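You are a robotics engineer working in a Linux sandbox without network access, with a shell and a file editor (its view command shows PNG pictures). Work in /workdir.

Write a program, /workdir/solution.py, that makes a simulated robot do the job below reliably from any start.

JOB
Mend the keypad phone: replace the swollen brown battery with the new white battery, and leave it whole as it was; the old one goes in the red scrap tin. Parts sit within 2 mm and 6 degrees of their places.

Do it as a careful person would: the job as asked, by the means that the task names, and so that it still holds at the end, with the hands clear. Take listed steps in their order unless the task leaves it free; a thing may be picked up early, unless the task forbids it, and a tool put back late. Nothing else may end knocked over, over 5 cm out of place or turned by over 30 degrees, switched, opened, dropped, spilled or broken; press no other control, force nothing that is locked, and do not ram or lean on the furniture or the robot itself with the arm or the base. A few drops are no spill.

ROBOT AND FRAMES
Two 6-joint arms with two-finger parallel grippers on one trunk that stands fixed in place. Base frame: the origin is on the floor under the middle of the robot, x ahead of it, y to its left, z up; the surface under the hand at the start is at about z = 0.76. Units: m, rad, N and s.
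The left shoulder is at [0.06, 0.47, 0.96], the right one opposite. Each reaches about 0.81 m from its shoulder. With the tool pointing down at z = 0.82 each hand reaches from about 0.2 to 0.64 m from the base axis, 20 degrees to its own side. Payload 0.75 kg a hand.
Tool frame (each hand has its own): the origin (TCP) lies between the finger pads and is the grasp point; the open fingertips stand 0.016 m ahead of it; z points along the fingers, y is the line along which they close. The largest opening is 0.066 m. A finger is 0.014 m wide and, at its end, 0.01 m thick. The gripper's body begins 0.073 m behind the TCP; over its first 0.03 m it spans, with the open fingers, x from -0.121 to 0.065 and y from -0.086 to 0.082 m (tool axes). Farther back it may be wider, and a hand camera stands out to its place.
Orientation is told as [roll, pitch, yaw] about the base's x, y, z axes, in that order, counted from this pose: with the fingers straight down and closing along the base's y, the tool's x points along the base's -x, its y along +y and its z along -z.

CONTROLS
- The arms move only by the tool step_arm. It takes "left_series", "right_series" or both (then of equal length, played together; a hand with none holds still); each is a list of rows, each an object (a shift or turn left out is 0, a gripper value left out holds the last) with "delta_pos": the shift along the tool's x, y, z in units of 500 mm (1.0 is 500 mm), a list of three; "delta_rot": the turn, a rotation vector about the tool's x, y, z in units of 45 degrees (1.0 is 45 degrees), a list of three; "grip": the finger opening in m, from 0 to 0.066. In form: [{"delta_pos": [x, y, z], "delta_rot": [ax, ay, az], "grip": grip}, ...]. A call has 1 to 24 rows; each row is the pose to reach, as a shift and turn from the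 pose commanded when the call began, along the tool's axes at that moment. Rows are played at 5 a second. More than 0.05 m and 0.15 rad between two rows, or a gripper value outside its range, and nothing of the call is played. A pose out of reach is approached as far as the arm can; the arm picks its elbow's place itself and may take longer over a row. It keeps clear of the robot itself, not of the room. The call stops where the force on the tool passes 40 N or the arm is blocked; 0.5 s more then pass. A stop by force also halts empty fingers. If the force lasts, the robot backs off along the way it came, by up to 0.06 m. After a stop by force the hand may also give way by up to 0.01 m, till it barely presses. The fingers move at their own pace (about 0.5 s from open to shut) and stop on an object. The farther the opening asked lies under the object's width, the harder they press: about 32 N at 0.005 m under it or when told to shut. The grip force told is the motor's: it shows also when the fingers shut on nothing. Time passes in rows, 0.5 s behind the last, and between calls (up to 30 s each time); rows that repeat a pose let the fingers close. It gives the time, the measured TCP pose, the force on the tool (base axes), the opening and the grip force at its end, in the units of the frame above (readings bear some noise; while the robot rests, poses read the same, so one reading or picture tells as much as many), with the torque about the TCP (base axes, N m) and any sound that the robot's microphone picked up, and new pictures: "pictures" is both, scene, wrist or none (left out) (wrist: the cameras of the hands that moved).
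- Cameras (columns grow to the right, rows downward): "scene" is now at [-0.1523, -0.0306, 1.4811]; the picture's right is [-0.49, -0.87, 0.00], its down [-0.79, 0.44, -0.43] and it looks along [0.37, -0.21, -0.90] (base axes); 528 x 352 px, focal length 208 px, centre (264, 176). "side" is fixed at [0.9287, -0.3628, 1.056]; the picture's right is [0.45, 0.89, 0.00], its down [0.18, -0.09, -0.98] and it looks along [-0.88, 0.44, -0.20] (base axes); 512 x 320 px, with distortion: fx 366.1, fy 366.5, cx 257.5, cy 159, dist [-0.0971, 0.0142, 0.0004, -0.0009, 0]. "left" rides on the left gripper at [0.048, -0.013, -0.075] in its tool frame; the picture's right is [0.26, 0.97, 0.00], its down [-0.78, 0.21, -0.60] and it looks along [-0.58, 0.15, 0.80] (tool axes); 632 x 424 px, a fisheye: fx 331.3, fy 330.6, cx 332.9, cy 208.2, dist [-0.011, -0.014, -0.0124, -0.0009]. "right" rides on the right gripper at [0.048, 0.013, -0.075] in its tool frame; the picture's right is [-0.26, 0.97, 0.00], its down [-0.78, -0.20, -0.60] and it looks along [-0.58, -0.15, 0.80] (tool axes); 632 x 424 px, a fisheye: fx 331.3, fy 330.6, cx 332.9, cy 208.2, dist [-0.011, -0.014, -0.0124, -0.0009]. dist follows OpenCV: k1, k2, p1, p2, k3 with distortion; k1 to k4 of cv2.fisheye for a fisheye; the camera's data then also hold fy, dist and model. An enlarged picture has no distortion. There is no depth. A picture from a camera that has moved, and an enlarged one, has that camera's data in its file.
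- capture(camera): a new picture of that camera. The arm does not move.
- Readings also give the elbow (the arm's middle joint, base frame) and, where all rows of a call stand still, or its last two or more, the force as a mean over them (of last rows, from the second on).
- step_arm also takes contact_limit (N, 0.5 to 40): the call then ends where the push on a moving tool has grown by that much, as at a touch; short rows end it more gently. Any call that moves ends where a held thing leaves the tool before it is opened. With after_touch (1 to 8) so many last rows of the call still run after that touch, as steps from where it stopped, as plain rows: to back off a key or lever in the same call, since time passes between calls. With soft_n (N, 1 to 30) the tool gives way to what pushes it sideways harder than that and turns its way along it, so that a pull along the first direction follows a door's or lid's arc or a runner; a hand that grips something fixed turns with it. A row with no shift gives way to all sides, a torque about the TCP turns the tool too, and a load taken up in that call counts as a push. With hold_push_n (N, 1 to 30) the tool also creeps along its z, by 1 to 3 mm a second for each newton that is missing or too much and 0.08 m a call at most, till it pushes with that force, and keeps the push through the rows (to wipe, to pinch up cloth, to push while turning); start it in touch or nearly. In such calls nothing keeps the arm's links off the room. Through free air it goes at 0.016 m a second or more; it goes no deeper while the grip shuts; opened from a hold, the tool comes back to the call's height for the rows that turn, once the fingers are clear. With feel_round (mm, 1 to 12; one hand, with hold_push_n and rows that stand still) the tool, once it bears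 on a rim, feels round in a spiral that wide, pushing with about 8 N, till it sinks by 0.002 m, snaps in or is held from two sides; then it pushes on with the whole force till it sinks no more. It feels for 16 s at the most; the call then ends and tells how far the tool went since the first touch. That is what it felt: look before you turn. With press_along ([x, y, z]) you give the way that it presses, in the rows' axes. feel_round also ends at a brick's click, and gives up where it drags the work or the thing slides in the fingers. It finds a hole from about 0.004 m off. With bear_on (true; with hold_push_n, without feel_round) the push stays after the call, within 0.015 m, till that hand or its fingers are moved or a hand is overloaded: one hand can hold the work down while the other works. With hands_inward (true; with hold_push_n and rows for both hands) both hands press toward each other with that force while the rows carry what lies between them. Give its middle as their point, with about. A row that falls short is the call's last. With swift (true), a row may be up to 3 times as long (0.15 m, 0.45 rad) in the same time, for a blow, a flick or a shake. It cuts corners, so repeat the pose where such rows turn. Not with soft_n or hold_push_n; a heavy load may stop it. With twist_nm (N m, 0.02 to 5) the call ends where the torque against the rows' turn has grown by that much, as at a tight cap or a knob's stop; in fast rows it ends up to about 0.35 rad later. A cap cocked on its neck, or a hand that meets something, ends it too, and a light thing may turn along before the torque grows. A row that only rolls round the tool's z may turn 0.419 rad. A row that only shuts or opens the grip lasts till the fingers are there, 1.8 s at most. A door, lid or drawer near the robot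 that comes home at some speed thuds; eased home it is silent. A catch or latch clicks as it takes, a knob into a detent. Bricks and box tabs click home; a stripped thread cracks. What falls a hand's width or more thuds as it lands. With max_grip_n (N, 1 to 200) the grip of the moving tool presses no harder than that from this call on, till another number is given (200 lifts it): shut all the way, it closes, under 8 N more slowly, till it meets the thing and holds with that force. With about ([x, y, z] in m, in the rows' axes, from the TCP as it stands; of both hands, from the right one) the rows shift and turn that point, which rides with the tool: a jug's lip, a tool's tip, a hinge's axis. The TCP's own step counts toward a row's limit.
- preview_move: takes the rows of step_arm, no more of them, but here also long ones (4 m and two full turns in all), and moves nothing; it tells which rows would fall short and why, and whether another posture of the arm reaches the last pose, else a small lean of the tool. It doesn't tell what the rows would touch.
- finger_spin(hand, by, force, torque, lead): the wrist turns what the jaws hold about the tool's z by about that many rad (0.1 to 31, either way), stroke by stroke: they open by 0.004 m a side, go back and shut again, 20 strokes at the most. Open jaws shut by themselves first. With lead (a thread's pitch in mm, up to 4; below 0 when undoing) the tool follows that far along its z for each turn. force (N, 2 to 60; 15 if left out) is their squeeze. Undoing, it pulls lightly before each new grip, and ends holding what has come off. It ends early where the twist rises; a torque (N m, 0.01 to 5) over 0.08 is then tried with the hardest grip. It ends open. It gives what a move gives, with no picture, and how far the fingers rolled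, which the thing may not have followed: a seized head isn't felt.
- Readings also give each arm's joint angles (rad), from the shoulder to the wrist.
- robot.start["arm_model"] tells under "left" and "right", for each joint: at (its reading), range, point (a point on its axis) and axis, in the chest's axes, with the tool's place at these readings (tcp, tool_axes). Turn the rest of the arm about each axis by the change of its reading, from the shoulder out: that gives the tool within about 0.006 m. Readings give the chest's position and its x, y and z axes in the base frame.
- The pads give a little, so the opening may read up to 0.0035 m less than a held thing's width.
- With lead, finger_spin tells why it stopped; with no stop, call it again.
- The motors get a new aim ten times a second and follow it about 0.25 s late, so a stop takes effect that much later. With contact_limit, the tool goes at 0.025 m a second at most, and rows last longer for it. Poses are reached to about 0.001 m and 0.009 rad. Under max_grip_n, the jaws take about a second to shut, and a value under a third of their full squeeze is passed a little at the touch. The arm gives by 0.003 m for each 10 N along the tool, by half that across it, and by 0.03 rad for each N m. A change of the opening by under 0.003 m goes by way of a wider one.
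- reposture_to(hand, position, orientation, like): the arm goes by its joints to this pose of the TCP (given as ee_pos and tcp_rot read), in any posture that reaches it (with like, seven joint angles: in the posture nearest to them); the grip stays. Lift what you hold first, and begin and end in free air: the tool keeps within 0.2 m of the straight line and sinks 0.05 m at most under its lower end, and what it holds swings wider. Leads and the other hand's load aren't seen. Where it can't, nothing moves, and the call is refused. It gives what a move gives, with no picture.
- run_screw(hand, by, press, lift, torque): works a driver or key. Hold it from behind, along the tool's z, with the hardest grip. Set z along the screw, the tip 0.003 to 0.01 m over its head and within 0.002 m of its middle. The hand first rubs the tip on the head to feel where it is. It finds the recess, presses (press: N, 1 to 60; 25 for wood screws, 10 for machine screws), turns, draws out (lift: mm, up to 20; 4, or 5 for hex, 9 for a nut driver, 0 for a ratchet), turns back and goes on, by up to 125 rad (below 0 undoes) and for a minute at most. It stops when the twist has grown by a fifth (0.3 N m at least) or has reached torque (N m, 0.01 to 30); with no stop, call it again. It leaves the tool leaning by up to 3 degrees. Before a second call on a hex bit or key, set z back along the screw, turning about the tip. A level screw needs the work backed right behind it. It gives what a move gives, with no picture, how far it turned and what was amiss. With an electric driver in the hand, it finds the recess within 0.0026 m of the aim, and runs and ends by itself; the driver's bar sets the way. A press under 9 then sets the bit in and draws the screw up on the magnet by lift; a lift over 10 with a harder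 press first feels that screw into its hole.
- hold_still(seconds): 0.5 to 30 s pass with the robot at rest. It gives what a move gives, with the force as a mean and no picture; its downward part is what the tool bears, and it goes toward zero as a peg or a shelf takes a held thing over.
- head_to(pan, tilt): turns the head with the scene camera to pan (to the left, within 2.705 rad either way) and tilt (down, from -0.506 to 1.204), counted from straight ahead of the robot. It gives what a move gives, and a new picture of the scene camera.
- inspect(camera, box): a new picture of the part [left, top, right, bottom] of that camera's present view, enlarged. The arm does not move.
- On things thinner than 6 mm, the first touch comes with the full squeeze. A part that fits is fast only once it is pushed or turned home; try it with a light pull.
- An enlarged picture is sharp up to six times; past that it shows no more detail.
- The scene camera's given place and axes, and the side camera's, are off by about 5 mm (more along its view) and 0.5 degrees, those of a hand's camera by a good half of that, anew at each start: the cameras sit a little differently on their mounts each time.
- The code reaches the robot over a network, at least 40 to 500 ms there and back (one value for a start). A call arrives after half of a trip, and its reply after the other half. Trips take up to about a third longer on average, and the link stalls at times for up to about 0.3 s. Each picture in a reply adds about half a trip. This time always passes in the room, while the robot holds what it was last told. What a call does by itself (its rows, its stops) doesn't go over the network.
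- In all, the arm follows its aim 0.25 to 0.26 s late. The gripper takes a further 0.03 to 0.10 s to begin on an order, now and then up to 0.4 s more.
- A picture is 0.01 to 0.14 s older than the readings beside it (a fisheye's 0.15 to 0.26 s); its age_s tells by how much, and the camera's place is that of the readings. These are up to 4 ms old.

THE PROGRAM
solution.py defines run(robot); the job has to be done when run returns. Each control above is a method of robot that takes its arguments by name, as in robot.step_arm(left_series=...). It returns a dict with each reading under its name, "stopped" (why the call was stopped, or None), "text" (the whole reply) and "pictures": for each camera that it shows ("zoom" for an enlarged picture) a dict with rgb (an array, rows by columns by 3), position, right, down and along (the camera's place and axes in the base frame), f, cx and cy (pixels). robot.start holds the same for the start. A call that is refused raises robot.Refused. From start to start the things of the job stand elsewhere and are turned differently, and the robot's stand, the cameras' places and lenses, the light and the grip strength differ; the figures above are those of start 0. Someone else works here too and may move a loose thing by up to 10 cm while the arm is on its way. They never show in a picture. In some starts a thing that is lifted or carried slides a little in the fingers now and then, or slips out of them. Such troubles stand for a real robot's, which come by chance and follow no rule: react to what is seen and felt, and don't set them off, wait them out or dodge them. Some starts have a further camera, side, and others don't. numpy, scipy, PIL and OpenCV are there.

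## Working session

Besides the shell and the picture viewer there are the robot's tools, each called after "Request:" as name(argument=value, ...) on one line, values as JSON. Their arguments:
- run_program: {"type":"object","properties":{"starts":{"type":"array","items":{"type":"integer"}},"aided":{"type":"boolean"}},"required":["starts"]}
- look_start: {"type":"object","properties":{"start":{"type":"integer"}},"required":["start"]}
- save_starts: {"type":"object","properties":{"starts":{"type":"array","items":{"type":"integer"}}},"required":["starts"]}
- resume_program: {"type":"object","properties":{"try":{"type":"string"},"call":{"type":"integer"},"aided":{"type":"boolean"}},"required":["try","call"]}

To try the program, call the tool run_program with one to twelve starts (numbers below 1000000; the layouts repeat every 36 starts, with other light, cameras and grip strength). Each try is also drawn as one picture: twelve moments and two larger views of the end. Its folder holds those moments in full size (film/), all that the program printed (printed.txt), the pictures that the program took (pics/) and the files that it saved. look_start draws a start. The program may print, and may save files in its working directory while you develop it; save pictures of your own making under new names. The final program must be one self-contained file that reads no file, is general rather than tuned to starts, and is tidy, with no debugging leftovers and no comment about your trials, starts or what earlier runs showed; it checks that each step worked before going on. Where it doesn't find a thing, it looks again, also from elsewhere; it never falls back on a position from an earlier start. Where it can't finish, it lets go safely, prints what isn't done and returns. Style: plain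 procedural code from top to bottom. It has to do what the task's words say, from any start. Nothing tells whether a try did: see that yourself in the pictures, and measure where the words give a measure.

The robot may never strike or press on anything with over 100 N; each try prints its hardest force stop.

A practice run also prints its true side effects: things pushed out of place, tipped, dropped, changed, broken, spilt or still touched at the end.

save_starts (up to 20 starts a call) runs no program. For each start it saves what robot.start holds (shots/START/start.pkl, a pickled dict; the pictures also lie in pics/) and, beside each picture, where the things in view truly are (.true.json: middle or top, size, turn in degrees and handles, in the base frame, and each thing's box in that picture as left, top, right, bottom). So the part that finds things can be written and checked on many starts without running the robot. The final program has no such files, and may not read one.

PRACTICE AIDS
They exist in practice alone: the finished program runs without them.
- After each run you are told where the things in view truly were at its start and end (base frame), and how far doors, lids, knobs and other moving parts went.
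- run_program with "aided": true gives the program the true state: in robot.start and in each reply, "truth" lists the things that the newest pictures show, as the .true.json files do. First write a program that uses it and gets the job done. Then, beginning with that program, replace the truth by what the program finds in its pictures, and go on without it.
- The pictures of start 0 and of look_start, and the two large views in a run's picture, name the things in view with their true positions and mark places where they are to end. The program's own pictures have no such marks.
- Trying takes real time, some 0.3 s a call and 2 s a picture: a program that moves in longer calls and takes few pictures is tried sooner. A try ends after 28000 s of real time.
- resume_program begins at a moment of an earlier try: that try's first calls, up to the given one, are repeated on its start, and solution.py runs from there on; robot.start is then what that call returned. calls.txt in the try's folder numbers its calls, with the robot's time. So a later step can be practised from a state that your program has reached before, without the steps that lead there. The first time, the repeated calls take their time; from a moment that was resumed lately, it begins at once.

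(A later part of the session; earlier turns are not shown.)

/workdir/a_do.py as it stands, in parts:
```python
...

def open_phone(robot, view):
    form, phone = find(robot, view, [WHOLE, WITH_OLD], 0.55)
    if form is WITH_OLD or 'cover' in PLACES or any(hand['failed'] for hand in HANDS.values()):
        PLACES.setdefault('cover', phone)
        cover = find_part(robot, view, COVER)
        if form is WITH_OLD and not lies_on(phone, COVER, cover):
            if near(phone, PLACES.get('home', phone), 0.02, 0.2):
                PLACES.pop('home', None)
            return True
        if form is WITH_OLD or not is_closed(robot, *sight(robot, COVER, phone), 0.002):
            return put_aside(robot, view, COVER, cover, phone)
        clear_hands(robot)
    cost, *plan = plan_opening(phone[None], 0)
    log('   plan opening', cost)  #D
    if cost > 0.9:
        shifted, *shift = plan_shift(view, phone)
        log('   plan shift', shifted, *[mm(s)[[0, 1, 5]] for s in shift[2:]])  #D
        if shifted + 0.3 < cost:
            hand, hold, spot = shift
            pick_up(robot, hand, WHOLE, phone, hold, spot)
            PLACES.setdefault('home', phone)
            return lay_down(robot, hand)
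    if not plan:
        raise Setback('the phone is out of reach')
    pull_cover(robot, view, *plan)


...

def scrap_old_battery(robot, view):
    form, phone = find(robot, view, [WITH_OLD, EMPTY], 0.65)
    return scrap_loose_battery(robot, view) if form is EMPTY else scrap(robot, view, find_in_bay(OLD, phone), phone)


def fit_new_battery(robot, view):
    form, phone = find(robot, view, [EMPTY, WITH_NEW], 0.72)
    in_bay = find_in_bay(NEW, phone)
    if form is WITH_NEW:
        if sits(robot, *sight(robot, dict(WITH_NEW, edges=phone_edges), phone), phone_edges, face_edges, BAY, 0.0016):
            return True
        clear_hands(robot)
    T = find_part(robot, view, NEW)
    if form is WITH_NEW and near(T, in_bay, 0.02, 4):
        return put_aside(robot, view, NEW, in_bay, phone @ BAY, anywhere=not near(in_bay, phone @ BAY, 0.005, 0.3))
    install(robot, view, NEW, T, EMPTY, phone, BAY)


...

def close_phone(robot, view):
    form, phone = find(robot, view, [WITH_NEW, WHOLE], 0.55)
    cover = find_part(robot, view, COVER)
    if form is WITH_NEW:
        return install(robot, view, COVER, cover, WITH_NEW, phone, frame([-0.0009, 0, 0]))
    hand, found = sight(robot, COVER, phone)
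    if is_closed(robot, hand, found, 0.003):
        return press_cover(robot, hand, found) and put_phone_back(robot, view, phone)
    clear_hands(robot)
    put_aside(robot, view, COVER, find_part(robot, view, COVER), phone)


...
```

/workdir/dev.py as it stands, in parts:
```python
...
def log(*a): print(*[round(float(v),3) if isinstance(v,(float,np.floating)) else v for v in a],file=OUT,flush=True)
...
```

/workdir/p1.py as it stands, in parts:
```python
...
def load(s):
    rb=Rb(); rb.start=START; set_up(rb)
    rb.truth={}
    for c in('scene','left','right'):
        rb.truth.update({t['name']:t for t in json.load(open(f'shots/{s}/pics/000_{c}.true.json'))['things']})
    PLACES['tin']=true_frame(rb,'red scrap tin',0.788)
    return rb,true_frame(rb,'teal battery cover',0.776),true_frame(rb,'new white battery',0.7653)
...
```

View /workdir/pics/m.png

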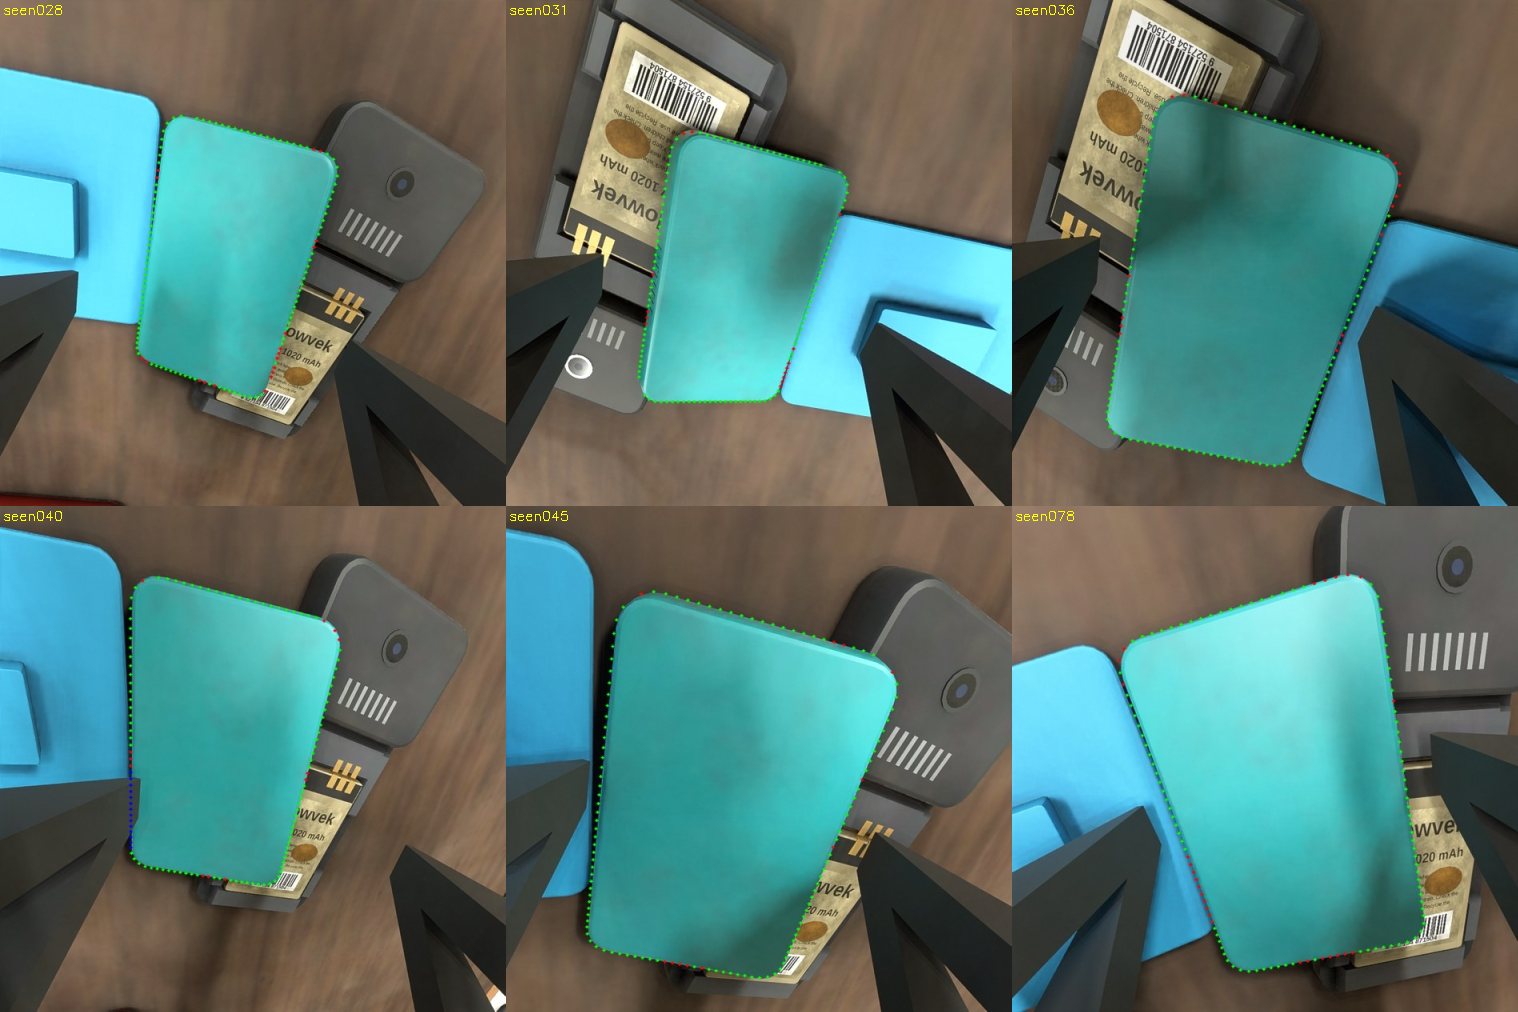

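```bash
cd /workdir && for s in 38 39 41 43 44 45 46 51 52 53 55; do echo "== $s"; grep "SETBACK\|letgo\|^[a-z_]* call" runs/041_start$s/out.txt | sed 's/ call / /; s/open_phone/OPEN/; s/scrap_old_battery/SCRAP/; s/fit_new_battery/FIT/; s/close_phone/CLOSE/; s/SETBACK/!/; s/the //g' | grep -v "practice" | cut -c1-60 | awk '{printf "%s; ", $0} END {print ""}'; done; python3 - <<'E'
import json
for t in json.load(open('/workdir/shots/0/pics/000_scene.true.json')) if False else []: print(t)
E
ls shots/0 shots/0/pics; cat shots/0/pics/*scene*.true.json | python3 -c "
import json,sys
d=json.load(sys.stdin)
for t in (d if isinstance(d,list) else d.get('things',d)): print(t)" | cut -c1-260
```

```text
== 38
OPEN 0; OPEN 23; letgo cover 0.634; OPEN 58; SCRAP 66; SCRAP 86; FIT 91; ! new battery is not where it was; FIT 100; letgo new battery 0.421; FIT 123; letgo new battery 0.304; FIT 147; FIT 169; FIT 198; CLOSE 207; CLOSE 234; CLOSE 273; scrap_loose_battery 292; 
== 39
OPEN 0; letgo cover 0.966; OPEN 39; SCRAP 46; SCRAP 68; FIT 73; FIT 113; CLOSE 122; letgo cover 0.796; CLOSE 145; ! cover lies otherwise than it seemed; CLOSE 156; letgo cover 0.373; CLOSE 186; CLOSE 216; scrap_loose_battery 237; 
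== 41
OPEN 0; OPEN 27; letgo cover 0.512; OPEN 62; ! right arm stopped short: stopped in row 10 (right hand): f; OPEN 85; ! right arm stopped short: stopped in row 9 (right hand): fo; OPEN 107; ! fingers do not get down to cover; OPEN 131; ! right arm stopped short: stopped in row 10 (right hand): f; OPEN 154; ! fingers do not get down to cover; OPEN 178; ! fingers do not get down to cover; OPEN 202; ! fingers do not get down to cover; OPEN 225; OPEN 257; SCRAP 262; SCRAP 282; FIT 287; letgo new battery 0.183; FIT 304; FIT 340; CLOSE 349; letgo cover 0.414; CLOSE 369; CLOSE 397; CLOSE 434; scrap_loose_battery 453; 
== 43
OPEN 0; letgo cover 0.747; OPEN 41; SCRAP 50; SCRAP 71; FIT 76; letgo new battery 0.32; FIT 95; FIT 138; FIT 165; CLOSE 174; letgo cover 0.586; CLOSE 194; ! fingers do not get down to cover; CLOSE 210; CLOSE 242; CLOSE 271; scrap_loose_battery 290; 
== 44
OPEN 0; OPEN 27; OPEN 67; SCRAP 72; letgo old battery 0.709; SCRAP 87; ! old battery lies otherwise than it seemed; SCRAP 105; ! old battery is not where it was; SCRAP 122; ! old battery lies otherwise than it seemed; SCRAP 139; SCRAP 175; FIT 180; letgo new battery 0.989; FIT 197; FIT 226; CLOSE 236; CLOSE 262; CLOSE 305; scrap_loose_battery 324; 
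== 45
OPEN 0; letgo cover 0.102; OPEN 38; letgo cover 0.746; OPEN 68; SCRAP 74; letgo old battery 0.5; SCRAP 89; ! old battery lies otherwise than it seemed; SCRAP 103; SCRAP 133; FIT 138; FIT 174; CLOSE 183; ! cover is not where it was; CLOSE 192; CLOSE 223; scrap_loose_battery 242; 
== 46
OPEN 0; OPEN 24; OPEN 62; SCRAP 67; letgo old battery 0.172; SCRAP 82; letgo old battery 0.434; SCRAP 112; letgo old battery 0.877; SCRAP 132; FIT 138; FIT 162; CLOSE 172; CLOSE 199; CLOSE 235; scrap_loose_battery 254; 
== 51
OPEN 0; letgo cover 0.588; OPEN 45; SCRAP 53; letgo old battery 0.833; SCRAP 68; FIT 84; letgo new battery 0.718; FIT 103; FIT 128; ! new battery is not where it was; FIT 137; FIT 166; CLOSE 175; ! fingers do not get down to cover; CLOSE 190; ! fingers do not get down to cover; CLOSE 206; CLOSE 242; scrap_loose_battery 261; 
== 52
OPEN 0; letgo phone 0.167; OPEN 21; OPEN 49; letgo cover 0.62; OPEN 90; SCRAP 96; letgo old battery 0.834; SCRAP 112; FIT 128; FIT 146; FIT 178; CLOSE 188; ! fingers do not get down to cover; CLOSE 205; ! fingers do not get down to cover; CLOSE 222; ! fingers do not get down to cover; CLOSE 239; ! fingers do not get down to cover; CLOSE 256; ! cover does not go into its place; CLOSE 318; ! phone is not where it was; CLOSE 374; CLOSE 416; scrap_loose_battery 435; 
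== 53
OPEN 0; OPEN 25; OPEN 60; SCRAP 65; letgo old battery 0.192; SCRAP 80; ! right arm stopped short: stopped in row 12 (right hand): h; SCRAP 100; SCRAP 137; FIT 143; FIT 160; FIT 188; CLOSE 197; letgo cover 0.906; CLOSE 218; letgo cover 0.621; CLOSE 246; CLOSE 277; CLOSE 316; scrap_loose_battery 335; 
== 55
OPEN 0; OPEN 26; OPEN 64; SCRAP 69; ! right arm stopped short: stopped in row 9 (right hand): he; SCRAP 81; SCRAP 107; FIT 112; FIT 148; CLOSE 158; ! left arm stopped short: stopped in row 6 (left hand): held; CLOSE 175; letgo cover 0.428; CLOSE 199; CLOSE 232; CLOSE 262; CLOSE 289; CLOSE 328; scrap_loose_battery 347; 
shots/0:
pics
start.pkl

shots/0/pics:
000_left.json
000_left.png
000_left.true.json
000_right.json
000_right.png
000_right.true.json
000_scene.json
000_scene.png
000_scene.true.json
000_side.json
000_side.png
000_side.true.json
{'name': 'black keypad phone', 'centre': [0.432, -0.051, 0.768], 'size': [0.05, 0.116, 0.016], 'yaw': -119.0, 'tilt': 0, 'foot_top_z': [0.76, 0.776], 'box': [194, 124, 208, 149]}
{'name': 'new white battery', 'centre': [0.302, -0.066, 0.763], 'size': [0.034, 0.053, 0.006], 'yaw': 111.0, 'tilt': 0, 'foot_top_z': [0.76, 0.765], 'box': [208, 152, 224, 165]}
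{'name': 'teal battery cover', 'centre': [0.415, -0.042, 0.772], 'size': [0.05, 0.079, 0.008], 'yaw': -119.0, 'tilt': 0, 'foot_top_z': [0.768, 0.776], 'box': [192, 131, 206, 148]}
{'name': 'tin', 'top': [0.342, -0.183, 0.764], 'size': [0.084, 0.114], 'yaw': -106.0}
{'name': 'red scrap tin', 'centre': [0.342, -0.183, 0.774], 'size': [0.09, 0.12, 0.028], 'yaw': -106.0, 'tilt': 0, 'foot_top_z': [0.76, 0.788], 'box': [224, 123, 251, 153]}
{'name': 'battery rest', 'centre': [0.295, 0.046, 0.766], 'size': [0.07, 0.086, 0.012], 'yaw': -96.0, 'tilt': 0, 'foot_top_z': [0.76, 0.772], 'box': [179, 160, 202, 185]}
{'name': 'power bank button', 'centre': [0.614, -0.145, 0.779], 'handles': [[0.614, -0.145, 0.78]], 'moves': 'slides', 'axis': [0.0, 0.0, -1.0], 'now': -0.0, 'shut_open': [0.0, 0.002]}
{'name': 'charging board', 'centre': [0.55, -0.01, 0.763], 'size': [0.09, 0.06, 0.006], 'yaw': -86.0, 'tilt': 0, 'foot_top_z': [0.76, 0.766], 'box': [170, 113, 194, 130]}
{'name': 'cordless soldering iron', 'centre': [0.692, -0.215, 0.786], 'size': [0.175, 0.02, 0.017], 'yaw': 0.0, 'tilt': 0, 'foot_top_z': [0.778, 0.795], 'box': [204, 70, 220, 94]}
{'name': 'red opened phone', 'centre': [0.535, 0.32, 0.764], 'size': [0.073, 0.15, 0.008], 'yaw': -90.0, 'tilt': 0, 'foot_top_z': [0.76, 0.768], 'box': [91, 138, 118, 173]}
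{'name': 'soldering iron rest', 'centre': [0.674, -0.215, 0.774], 'size': [0.112, 0.044, 0.028], 'yaw': 0.0, 'tilt': 0, 'foot_top_z': [0.76, 0.788], 'box': [205, 78, 222, 96]}
{'name': 'wireless power bank', 'centre': [0.695, -0.12, 0.769], 'size': [0.08, 0.19, 0.018], 'yaw': -90.0, 'tilt': 0, 'foot_top_z': [0.76, 0.778], 'box': [178, 74, 208, 107]}
{'name': 'charger power button', 'centre': [0.677, -0.032, 0.785], 'handles': [[0.677, -0.032, 0.786]], 'moves': 'slides', 'axis': [0.0, 0.0, -1.0], 'now': -0.0, 'shut_open': [0.0, 0.002]}
{'name': 'hot plate dial', 'centre': [0.685, 0.172, 0.788], 'moves': 'turns', 'axis': [1.0, 0.0, 0.0], 'pivot': [0.693, 0.172, 0.788], 'now': -50.0, 'shut_open': [-50.0, 50.0], 'box': [125, 109, 132, 115]}
```

```bash
cd /workdir && python3 - <<'E'
import json,glob,numpy as np
for s in range(36):
    d=json.load(open(f'shots/{s}/pics/000_scene.true.json')); d=d if isinstance(d,list) else d.get('things',d)
    t={x['name']:x for x in d}
    g=lambda n: t[n]['centre'] if n in t else None
    print(s,g('new white battery'),g('battery rest'),g('black keypad phone'))
E
grep -n "BLUISH" old/*/a_plan.py | cut -c1-200
for s in 41 43 51 52; do echo == $s; grep "truth.*cover\|truth.*phone\|SETBACK\|plan cover" runs/041_start$s/out.txt | cut -c1-130 | awk '/truth black/{p=$0; next} /truth teal/{c=$0; next} {print p, c; print}' | sed 's/ *truth black keypad//; s/ *truth teal battery/ /' | grep -B2 "fingers do not\|force\|stopped short" | head -24; done
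```

```text
0 [0.302, -0.066, 0.763] [0.295, 0.046, 0.766] [0.432, -0.051, 0.768]
1 [0.313, -0.134, 0.763] [0.484, -0.001, 0.766] [0.436, 0.109, 0.768]
2 [0.415, 0.163, 0.763] [0.31, 0.079, 0.766] [0.403, -0.037, 0.768]
3 [0.531, 0.109, 0.765] [0.557, 0.046, 0.766] [0.476, -0.069, 0.768]
4 [0.38, 0.137, 0.766] [0.438, 0.132, 0.766] [0.426, -0.034, 0.768]
5 [0.473, 0.147, 0.763] [0.551, -0.015, 0.766] [0.424, -0.063, 0.768]
6 [0.382, 0.06, 0.766] [0.333, 0.084, 0.766] [0.365, -0.085, 0.768]
7 [0.433, 0.109, 0.767] [0.451, 0.151, 0.766] [0.409, 0.026, 0.768]
8 [0.491, 0.028, 0.763] [0.431, 0.143, 0.766] [0.35, -0.011, 0.768]
9 [0.433, 0.087, 0.766] [0.395, 0.058, 0.766] [0.393, -0.058, 0.768]
10 [0.287, 0.116, 0.763] [0.484, 0.06, 0.766] [0.341, -0.015, 0.768]
11 [0.422, 0.146, 0.765] [0.448, 0.098, 0.766] [0.407, -0.015, 0.768]
12 [0.436, -0.1, 0.763] [0.318, 0.05, 0.766] [0.471, -0.179, 0.768]
13 [0.353, 0.076, 0.763] [0.456, 0.162, 0.766] [0.504, 0.058, 0.768]
14 [0.539, 0.12, 0.765] [0.558, 0.051, 0.766] [0.5, -0.062, 0.768]
15 [0.482, 0.009, 0.763] [0.42, 0.147, 0.766] [0.382, 0.041, 0.768]
16 [0.349, 0.199, 0.763] [0.334, 0.1, 0.766] [0.455, -0.02, 0.768]
17 [0.287, 0.084, 0.763] [0.443, 0.0, 0.766] [0.462, -0.145, 0.768]
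18 [0.425, 0.17, 0.765] [0.429, 0.103, 0.766] [0.339, -0.015, 0.768]
19 [0.317, -0.119, 0.763] [0.404, 0.121, 0.766] [0.406, 0.013, 0.768]
20 [0.422, 0.09, 0.763] [0.311, 0.128, 0.766] [0.326, -0.022, 0.768]
21 [0.417, 0.122, 0.763] [0.538, 0.139, 0.766] [0.388, 0.029, 0.768]
22 [0.457, 0.056, 0.763] [0.298, 0.068, 0.766] [0.38, -0.045, 0.768]
23 [0.323, -0.129, 0.763] [0.32, 0.002, 0.766] [0.435, -0.102, 0.768]
24 [0.515, 0.035, 0.763] [0.409, 0.168, 0.766] [0.396, 0.056, 0.768]
25 [0.529, 0.103, 0.763] [0.54, -0.084, 0.766] [0.448, 0.003, 0.768]
26 [0.302, 0.049, 0.771] [0.334, 0.062, 0.766] [0.49, -0.049, 0.768]
27 [0.331, -0.16, 0.763] [0.313, 0.052, 0.766] [0.452, -0.047, 0.768]
28 [0.405, 0.074, 0.765] [0.348, 0.111, 0.766] [0.402, -0.028, 0.768]
29 [0.293, 0.034, 0.763] [0.394, 0.057, 0.766] [0.455, -0.065, 0.768]
30 [0.385, 0.128, 0.765] [0.445, 0.131, 0.766] [0.338, -0.027, 0.768]
31 [0.503, 0.062, 0.769] [0.474, 0.09, 0.766] [0.412, -0.07, 0.768]
32 [0.362, 0.187, 0.763] [0.488, 0.031, 0.766] [0.344, -0.014, 0.768]
33 [0.492, 0.078, 0.763] [0.569, 0.027, 0.766] [0.463, -0.058, 0.768]
34 [0.331, 0.125, 0.763] [0.476, 0.038, 0.766] [0.346, -0.012, 0.768]
35 [0.341, 0.126, 0.77] [0.377, 0.137, 0.766] [0.447, 0.02, 0.768]
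old/v3/a_plan.py:107:    taken = ~bare(C) & (hues(C) != BLUISH)
old/v4/a_plan.py:107:    taken = ~bare(C) & (cv2.blur((hues(C) == BLUISH) * 1.0, (3, 3)) < 0.1)
old/v5/a_plan.py:107:    taken = ~bare(C) & (cv2.blur((hues(C) == BLUISH) * 1.0, (3, 3)) < 0.1)
old/v6/a_plan.py:107:    taken = ~bare(C) & (cv2.blur((hues(C) == BLUISH) * 1.0, (3, 3)) < 0.1)
== 41
   plan cover stop 2.793 right n+0.15 [ 350. -180.  -36.]
 phone [0.376, -0.055, 0.768] -26.0 0  cover [0.339, -0.083, 0.77] -36.0 15
SETBACK the right arm stopped short: stopped in row 10 (right hand): the force on the tool passed its limit at 40 N (the readings 
--
   plan cover stop 3.151 right n+0.15 [ 350. -180.    9.]
 phone [0.376, -0.055, 0.768] -26.0 0  cover [0.339, -0.083, 0.77] -36.0 15
SETBACK the right arm stopped short: stopped in row 9 (right hand): the force on the tool passed its limit at 40 N (the readings a
--
   plan cover stop 3.265 right F+0.15 [ 350.  -195.   -14.7]
 phone [0.376, -0.055, 0.768] -26.0 0  cover [0.339, -0.083, 0.77] -36.0 15
SETBACK the fingers do not get down to the cover
--
   plan cover stop 3.41 right F-0.15 [ 350. -180.    9.]
 phone [0.376, -0.055, 0.768] -26.0 0  cover [0.339, -0.083, 0.77] -36.0 15
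SETBACK the right arm stopped short: stopped in row 10 (right hand): the force on the tool passed its limit at 40 N (the readings 
--
   plan cover stop 3.707 right F+0.15 [ 350.   -195.    -14.82]
 phone [0.376, -0.055, 0.768] -26.0 0  cover [0.339, -0.083, 0.77] -36.0 15
SETBACK the fingers do not get down to the cover
--
   plan cover stop 3.795 right F-0.15 [ 350.  -195.   -13.5]
 phone [0.376, -0.055, 0.768] -26.0 0  cover [0.339, -0.083, 0.77] -36.0 15
SETBACK the fingers do not get down to the cover
--
== 43
   plan cover stop 3.258 left n+0.15 [305. 105.  42.]
 phone [0.411, 0.026, 0.768] 45.0 0  cover [0.376, 0.035, 0.771] 40.0 15
SETBACK the fingers do not get down to the cover
== 51
   plan cover stop 2.834 left n+0.15@24 [530.   210.    70.06] direct 2.53 left n+0.15
 phone [0.383, 0.041, 0.768] 18.0 0  cover [0.329, 0.085, 0.764] 24.0 0
SETBACK the fingers do not get down to the cover
--
   plan cover stop 2.782 left n+0.15@24 [530.   210.    69.34] direct 2.42 left F-0.00
 phone [0.384, 0.038, 0.768] 17.0 0  cover [0.329, 0.085, 0.764] 24.0 0
SETBACK the fingers do not get down to the cover
== 52
   plan cover stop 3.168 right n-0.00 [ 500.   -150.     99.58] direct 2.67 right F+0.15
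 phone [0.409, -0.021, 0.768] 89.0 0  cover [0.351, -0.037, 0.764] 99.0 0
SETBACK the fingers do not get down to the cover
--
   plan cover stop 3.204 left n+0.15@24 [455.  105.   76.5] direct 2.75 left n+0.45
 phone [0.411, -0.017, 0.768] 89.0 0  cover [0.351, -0.037, 0.764] 99.0 0
SETBACK the fingers do not get down to the cover
--
   plan cover stop 3.215 right F+0.15@24 [ 500.   -135.     76.05] direct 2.81 right n-0.00
 phone [0.411, -0.016, 0.768] 89.0 0  cover [0.351, -0.037, 0.764] 99.0 0
SETBACK the fingers do not get down to the cover
--
   plan cover stop 2.88 left n+0.15@24 [455.  120.   76.1] direct 2.35 right F+0.15
 phone [0.413, -0.014, 0.768] 89.0 0  cover [0.351, -0.037, 0.764] 99.0 0
SETBACK the fingers do not get down to the cover
```

```bash
cd /workdir && grep -n -B7 "stopped short" runs/041_start41/out.txt | grep -v "spy\|truth" | cut -c1-160 | head -24; grep -n -B4 "do not get down" runs/041_start52/out.txt runs/041_start51/out.txt | grep "close\|seen" | cut -c1-140; ls runs/041_start52/film; grep -c "" /dev/null; for r in runs/03[5-8]_*; do grep -h SETBACK $r/out.txt | cut -c1-110 | sed 's/in row [0-9]*//; s/left\|right//g'; done | sort | uniq -c | sort -rn
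```

```text
87-   seen 22 call 80 COVER 0.895 d [-0.2  -0.43  0.09  0.02  0.09  0.  ]
88-   close right (0.016, 0) [ 0.93  0.14  3.18 -0.01 -0.08 -0.26]
89-   seen 23 call 82 COVER 0.895 d [-0.18 -0.19  0.04  0.01 -0.01  0.08]
90-   close right (0.016, 0) [-0.8  -0.97  2.92 -0.02  0.08  0.15]
91-   seen 24 call 84 COVER 0.903 d [ 0.06 -0.08 -0.31  0.02 -0.    0.02]
92-   close right (0.016, 0) [-0.24 -0.4   3.18  0.29 -0.01 -0.02]
93-   call 85 step_arm stops so far: 1, the hardest at 40 N | stopped in row 10 (right hand): the force on the tool passed its limit at 40 N (the readings are f
94:SETBACK the right arm stopped short: stopped in row 10 (right hand): the force on the tool passed its limit at 40 N (the readings are from after the stop); t
--
132-   call 103 step_arm stops so far: 1, the hardest at 40 N
133-   seen 31 call 104 COVER 0.903 d [ 0.07  0.64  0.29  0.09  0.03 -0.08]
134-   close right (0.016, 0) [ 0.41 -1.04  3.11  0.05 -0.24 -0.05]
135-   call 105 step_arm stops so far: 1, the hardest at 40 N
136-   seen 32 call 106 COVER 0.855 d [-0.36 -0.29 -0.23 -0.05 -0.    0.23]
137-   close right (0.016, 0) [ 0.24 -0.26  3.12  0.24 -0.1   0.14]
138-   call 107 step_arm stops so far: 2, the hardest at 40 N | stopped in row 9 (right hand): the force on the tool passed its limit at 40 N (the readings are 
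139:SETBACK the right arm stopped short: stopped in row 9 (right hand): the force on the tool passed its limit at 40 N (the readings are from after the stop); t
--
226-   call 150 step_arm stops so far: 2, the hardest at 40 N
227-   seen 48 call 151 COVER 0.935 d [ 0.32 -0.22 -0.11 -0.03  0.01 -0.12]
228-   close right (0.016, 0) [ 0.24 -0.23  2.97  0.18  0.03  0.14]
229-   call 152 step_arm stops so far: 2, the hardest at 40 N
230-   seen 49 call 153 COVER 0.927 d [-0.32 -0.14 -0.03  0.    0.03 -0.02]
231-   close right (0.016, 0) [ 1.97 -0.09  3.14  0.22 -0.32 -0.06]
runs/041_start52/out.txt-271-   seen 64 call 203 COVER 0.976 d [-0.03  0.53 -0.17 -0.03  0.02  0.06]
runs/041_start52/out.txt-272-   close right 0 [ 0.64  2.41  6.62  0.78 -0.22  0.07]
runs/041_start52/out.txt-273-   seen 65 call 205 COVER 0.976 d [-0.44 -0.69 -0.2  -0.09  0.02 -0.16]
runs/041_start52/out.txt-274-   close right (0.016, 0) [ 1.    2.27  5.43  0.52 -0.27 -0.18]
runs/041_start52/out.txt-298-   seen 70 call 220 COVER 0.96 d [ 0.1   0.42  0.36 -0.09  0.08  0.  ]
runs/041_start52/out.txt-299-   close left 0 [ 1.2  -1.07  5.91 -0.22 -0.17 -0.18]
runs/041_start52/out.txt-300-   seen 71 call 222 COVER 0.952 d [ 0.81 -1.02 -0.5  -0.13 -0.01  0.18]
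runs/041_start52/out.txt-301-   close left (0.016, 0) [ 1.46 -3.05  5.65 -0.58 -0.51 -0.23]
runs/041_start52/out.txt-325-   seen 76 call 237 COVER 0.96 d [-0.12  0.03 -0.33  0.13 -0.11  0.09]
runs/041_start52/out.txt-326-   close right 0 [ 0.67  1.8   5.94  0.31 -0.23 -0.09]
runs/041_start52/out.txt-327-   seen 77 call 239 COVER 0.887 d [-0.51 -0.17  0.03  0.12  0.12 -0.11]
runs/041_start52/out.txt-328-   close right (0.016, 0) [ 2.95  1.55  5.58  0.72 -0.66 -0.16]
runs/041_start52/out.txt-352-   seen 82 call 254 COVER 0.968 d [ 0.24  0.03 -0.02 -0.15  0.02  0.08]
runs/041_start52/out.txt-353-   close right 0 [ 1.34  0.99  5.55  0.25 -0.31  0.07]
runs/041_start52/out.txt-354-   seen 83 call 256 COVER 0.96 d [-0.14 -0.43  0.36 -0.09 -0.02 -0.06]
runs/041_start52/out.txt-355-   close right (0.016, 0) [ 2.27  1.85  5.27  0.42 -0.58  0.05]
runs/041_start51/out.txt-266-   seen 61 call 188 COVER 0.903 d [-1.41 -0.7  -0.27  0.01 -0.25 -0.09]
runs/041_start51/out.txt-267-   close left 0.014 [-0.29  1.6  -1.8  -0.05  0.44  0.02]
runs/041_start51/out.txt-268-   seen 62 call 190 COVER 0.935 d [ 0.34  0.18 -0.14  0.05 -0.03 -0.  ]
runs/041_start51/out.txt-269-   close left 0 [ 2.08 -2.72  7.67 -0.91 -0.35  0.15]
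runs/041_start51/out.txt-290-   seen 66 call 204 COVER 0.903 d [-0.54 -0.27  0.02 -0.07  0.42  0.02]
runs/041_start51/out.txt-291-   close left 0.014 [ 0.89  0.89  0.51  0.32 -0.18  0.25]
runs/041_start51/out.txt-292-   seen 67 call 206 COVER 0.901 d [ 0.04  0.04 -0.25  0.01  0.3   0.03]
runs/041_start51/out.txt-293-   close left 0 [ 2.44 -3.66  8.71 -0.73 -0.76  0.07]
00_0s.png
01_54s.png
02_105s.png
03_183s.png
04_272s.png
05_361s.png
06_483s.png
07_580s.png
08_692s.png
09_836s.png
10_954s.png
11_1057s.png
0
     18 SETBACK the phone is not where it was
     15 SETBACK the new battery is not where it was
      7 SETBACK the  arm stopped short: stopped  ( hand): the held thing  the tool; the commanded
      5 SETBACK the  arm stopped short: stopped  ( hand): the held thing  the tool; the commanded 
      3 SETBACK the cover is not where it was
      3 SETBACK the  arm stopped short: stopped  ( hand): the held thing  the tool; the commande
      2 SETBACK the fingers do not get down to the phone
      2 SETBACK the fingers do not get down to the new battery
      2 SETBACK the cover does not go into its place
      2 SETBACK the  arm stopped short: stopped  ( hand): the held thing  the tool; the command
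      1 SETBACK the phone does not sit in the fingers as it should
      1 SETBACK the old battery is not where it was
      1 SETBACK the new battery lies otherwise than it seemed
      1 SETBACK the fingers do not get down to the old battery
      1 SETBACK the fingers do not get down to the cover
```

```bash
cd /workdir && cat > q1.py <<'E'
import re,glob,pickle,numpy as np
seqs=[]
for r in sorted(glob.glob('runs/03[6-8]_*')+glob.glob('runs/041_*')):
    cur=None; last=None
    L=None
    for l in open(r+'/out.txt'):
        m=re.match(r'\s+seen \d+ call (\d+) (\w+)',l)
        if m: last=(int(m[1]),m[2])
        m=re.match(r'\s+close (\w+) (0|\(0.016, 0\)) \[(.*)\]',l)
        if m:
            v=np.array(m[3].split(),float)
            if m[2]=='0': cur=[r,m[1],last[1],[],[]]; seqs.append(cur)
            cur[3].append(v); cur[4].append(last[0])
print(len(seqs),np.bincount([len(s[3]) for s in seqs]))
cache={}
for r,h,n,V,C in seqs:
    z=np.array(V)[:,2]
    if len(z)>1 and (np.minimum(z[1:],z[:-1])>1.1).any():
        if r not in cache: cache={r:pickle.load(open(r+'/log.pkl','rb'))}
        F=[cache[r][c][2][h+'_contact_force'][2] for c in C]
        print(r[5:],h[0],n,np.round(z,1),np.round(F))
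E
python3 q1.py
```

```text
359 [  0 221  82  23  10  13  10]Traceback (most recent call last):
  File "/workdir/q1.py", line 20, in <module>
    F=[cache[r][c][2][h+'_contact_force'][2] for c in C]
       ~~~~~~~~~~~~~~^^^^^^^^^^^^^^^^^^^^
KeyError: 'right_contact_force'
```

```bash
cd /workdir && sed -i "s/F=\[cache\[r\]\[c\]\[2\]/F=[[e for e in cache[r][:c+1] if e[0]=='step_arm'][-1][2]/" q1.py && python3 q1.py
```

```text
359 [  0 221  82  23  10  13  10]
036_start23 r WHOLE [3.6 3.6 3.6 3.5 3.6] [ 7.  8. 10. 13. 17.]
036_start23 r WHOLE [2.  1.8 1.9 1.8 1.9] [2. 5. 7. 1. 9.]
036_start23 r COVER [3.1 1.3 0.4] [0. 0. 2.]
036_start28 r WHOLE [-2.6  2.6  2.1 -1.2 -1.6] [-0. -0. -0. -0. -0.]
037_start13 l WHOLE [ 1.4  2.2 -0.8] [-1. -2.  0.]
037_start14 l WITH_OLD [2.  3.5 6.8] [ 0. -1.  0.]
037_start17 r WHOLE [ 1.4  1.2 -1.3  0.1] [-1. -1. -2. -1.]
037_start27 r WHOLE [-1.1  1.4  2.7 -1.8 -0.9] [-1. -1.  0. -1. -1.]
037_start27 r WITH_OLD [ 1.3  2.4 -0.4] [-0. -1. -0.]
037_start30 l NEW [2.1 2.2 1.6 1.7 2.1] [-1.  1.  2.  4.  1.]
037_start35 l WHOLE [-1.7  1.6  1.5 -0.3] [-1.  0. -0. -0.]
038_start13 l WHOLE [ 1.5  1.8 -2.   0.3] [-1. -1. -2. -0.]
038_start36 r WITH_OLD [ 3.4  1.4 -0.7] [-1.  1.  0.]
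038_start49 l WHOLE [-0.4  2.4  1.8  3.   2.2] [-1. -1.  0. -1. -1.]
038_start66 l NEW [1.4 1.9 1.4 2.  1.6] [2. 0. 1. 1. 2.]
038_start70 r WITH_OLD [ 2.2  1.2 -0.8] [-0. -2. -1.]
041_start39 l NEW [1.7 1.2 1.7 1.1 1.2 1.3] [-1.  1.  1.  3.  0.  1.]
041_start39 l COVER [4.6 2.5 1.7 2.2 2.  2.1] [0. 2. 2. 1. 1. 2.]
041_start41 r COVER [2.7 3.2 2.9 3.2] [ 6.  2. 10. 16.]
041_start41 r COVER [2.7 4.3 2.8 3.1 3.1] [ 6.  2. 15. 13. 21.]
041_start41 r COVER [2.4 2.6 2.6 2.7 2.7 2.6] [ 5.  1.  8. 13. 16. 16.]
041_start41 r COVER [2.7 3.  3.  3.  3.1] [ 6.  6. 10. 12. 15.]
041_start41 r COVER [2.4 3.7 2.4 2.6 2.6 2.8] [ 3.  2. 10. 16. 14. 14.]
041_start41 r COVER [3.  2.8 2.9 3.1 2.7 2.9] [-0.  7. 10. 10. 16. 20.]
041_start41 r COVER [3.2 2.4 2.8 2.3 2.7 2.6] [ 1.  6.  3. 13. 16. 20.]
041_start41 r COVER [3.3 2.1 2.2 2.1 2.  1.8] [ 1.  7.  4.  7. 10. 17.]
041_start43 l COVER [4.3 4. ] [2. 2.]
041_start43 l COVER [2.7 2.7 2.5 3.4 2.5 2.1] [ 0.  1.  1.  2.  5. 17.]
041_start45 r COVER [2.5 2.5 2.4 2.1 2.2 2.3] [ 5.  2.  7.  9. 10.  9.]
041_start45 l NEW [1.6 2.  1.8 2.  1.5 1.3] [-1. -0.  6.  5.  6.  7.]
041_start48 r COVER [1.3 1.5 1.2 1.1 1. ] [2. 0. 1. 3. 2.]
041_start48 l COVER [6.3 6.3] [ 8. 10.]
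041_start48 l COVER [6.6 6.8] [2. 2.]
041_start48 l COVER [6.1 6.3] [ 1. -0.]
041_start48 r COVER [6.2 6.3] [6. 2.]
041_start48 r COVER [6.7 6.4] [1. 1.]
041_start48 l COVER [6.5 5.8] [ 1. 13.]
041_start48 r COVER [6.6 6.6] [1. 2.]
041_start48 l COVER [6. 6.] [-1.  9.]
041_start51 r WHOLE [ 1.5 -1.7  1.2  2.4  0.5] [ 0.  0. -0. -1.  0.]
041_start52 r COVER [6.6 5.4] [3. 7.]
041_start52 l COVER [5.9 5.6] [1. 3.]
041_start52 r COVER [5.9 5.6] [2. 4.]
041_start52 r COVER [5.6 5.3] [0. 4.]
```

```bash
cd /workdir && cat rs.py e30.py sub.py; mkdir -p old/v7 && cp a_*.py old/v7/; sed -n 108,116p runs/041_start48/calls.txt | cut -c1-150; grep -n "call\b" runs/041_start52/out.txt | grep "^[0-9]*:close_phone"
```

```text
def restore(robot,folder,call):
    """state as it was after `call` in that run"""
    old=pickle.load(open('/workdir/runs/%s/log.pkl'%folder,'rb'))
    rec=Rec(robot); rec.start=old[0][2]; set_up(rec)
    things={t['name']:t for t in (NEW,OLD,COVER,WHOLE)}
    for h,v in old[call+1][3].items(): HANDS[h].update(v,load=things.get(v['load']))
    note(robot.start)
    S=[s for s in pickle.load(open('/workdir/runs/%s/seen.pkl'%folder,'rb'))]
    for c,P in pickle.load(open('/workdir/runs/%s/views.pkl'%folder,'rb')):
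        if c<=call+8: PLACES.update(P)
    return rec,old,S
def tru(robot,*names): return ' '.join('%s %s y%.0f t%.0f'%(n[:6],np.array(t['centre'])*1000,t['yaw'],t['tilt']) for n in names for k,t in robot.truth.items() if n in k and 'centre' in t)
def run(robot):
    rec,old,S=restore(robot,'037_start13',116)
    global set_up, STEPS
    set_up=lambda r:None; STEPS=STEPS[1:]
    try: job(rec)
    finally: dump()
def sub(f,a,b):
    s=open(f).read(); assert s.count(a)>=1,(f,a); open(f,'w').write(s.replace(a,b))
def cut(f,a,b,new):
    s=open(f).read(); i=s.index(a); j=s.index(b,i); open(f,'w').write(s[:i]+new+s[j:])
108 222.8 s inspect
109 225.6 s step_arm
110 225.7 s inspect
111 228.3 s step_arm
112 228.4 s inspect
113 230.6 s step_arm
114 235.8 s step_arm
115 236.6 s reposture_to
116 237.7 s head_to
249:close_phone call 188
276:close_phone call 205
303:close_phone call 222
330:close_phone call 239
357:close_phone call 256
447:close_phone call 318
547:close_phone call 374
587:close_phone call 416
```

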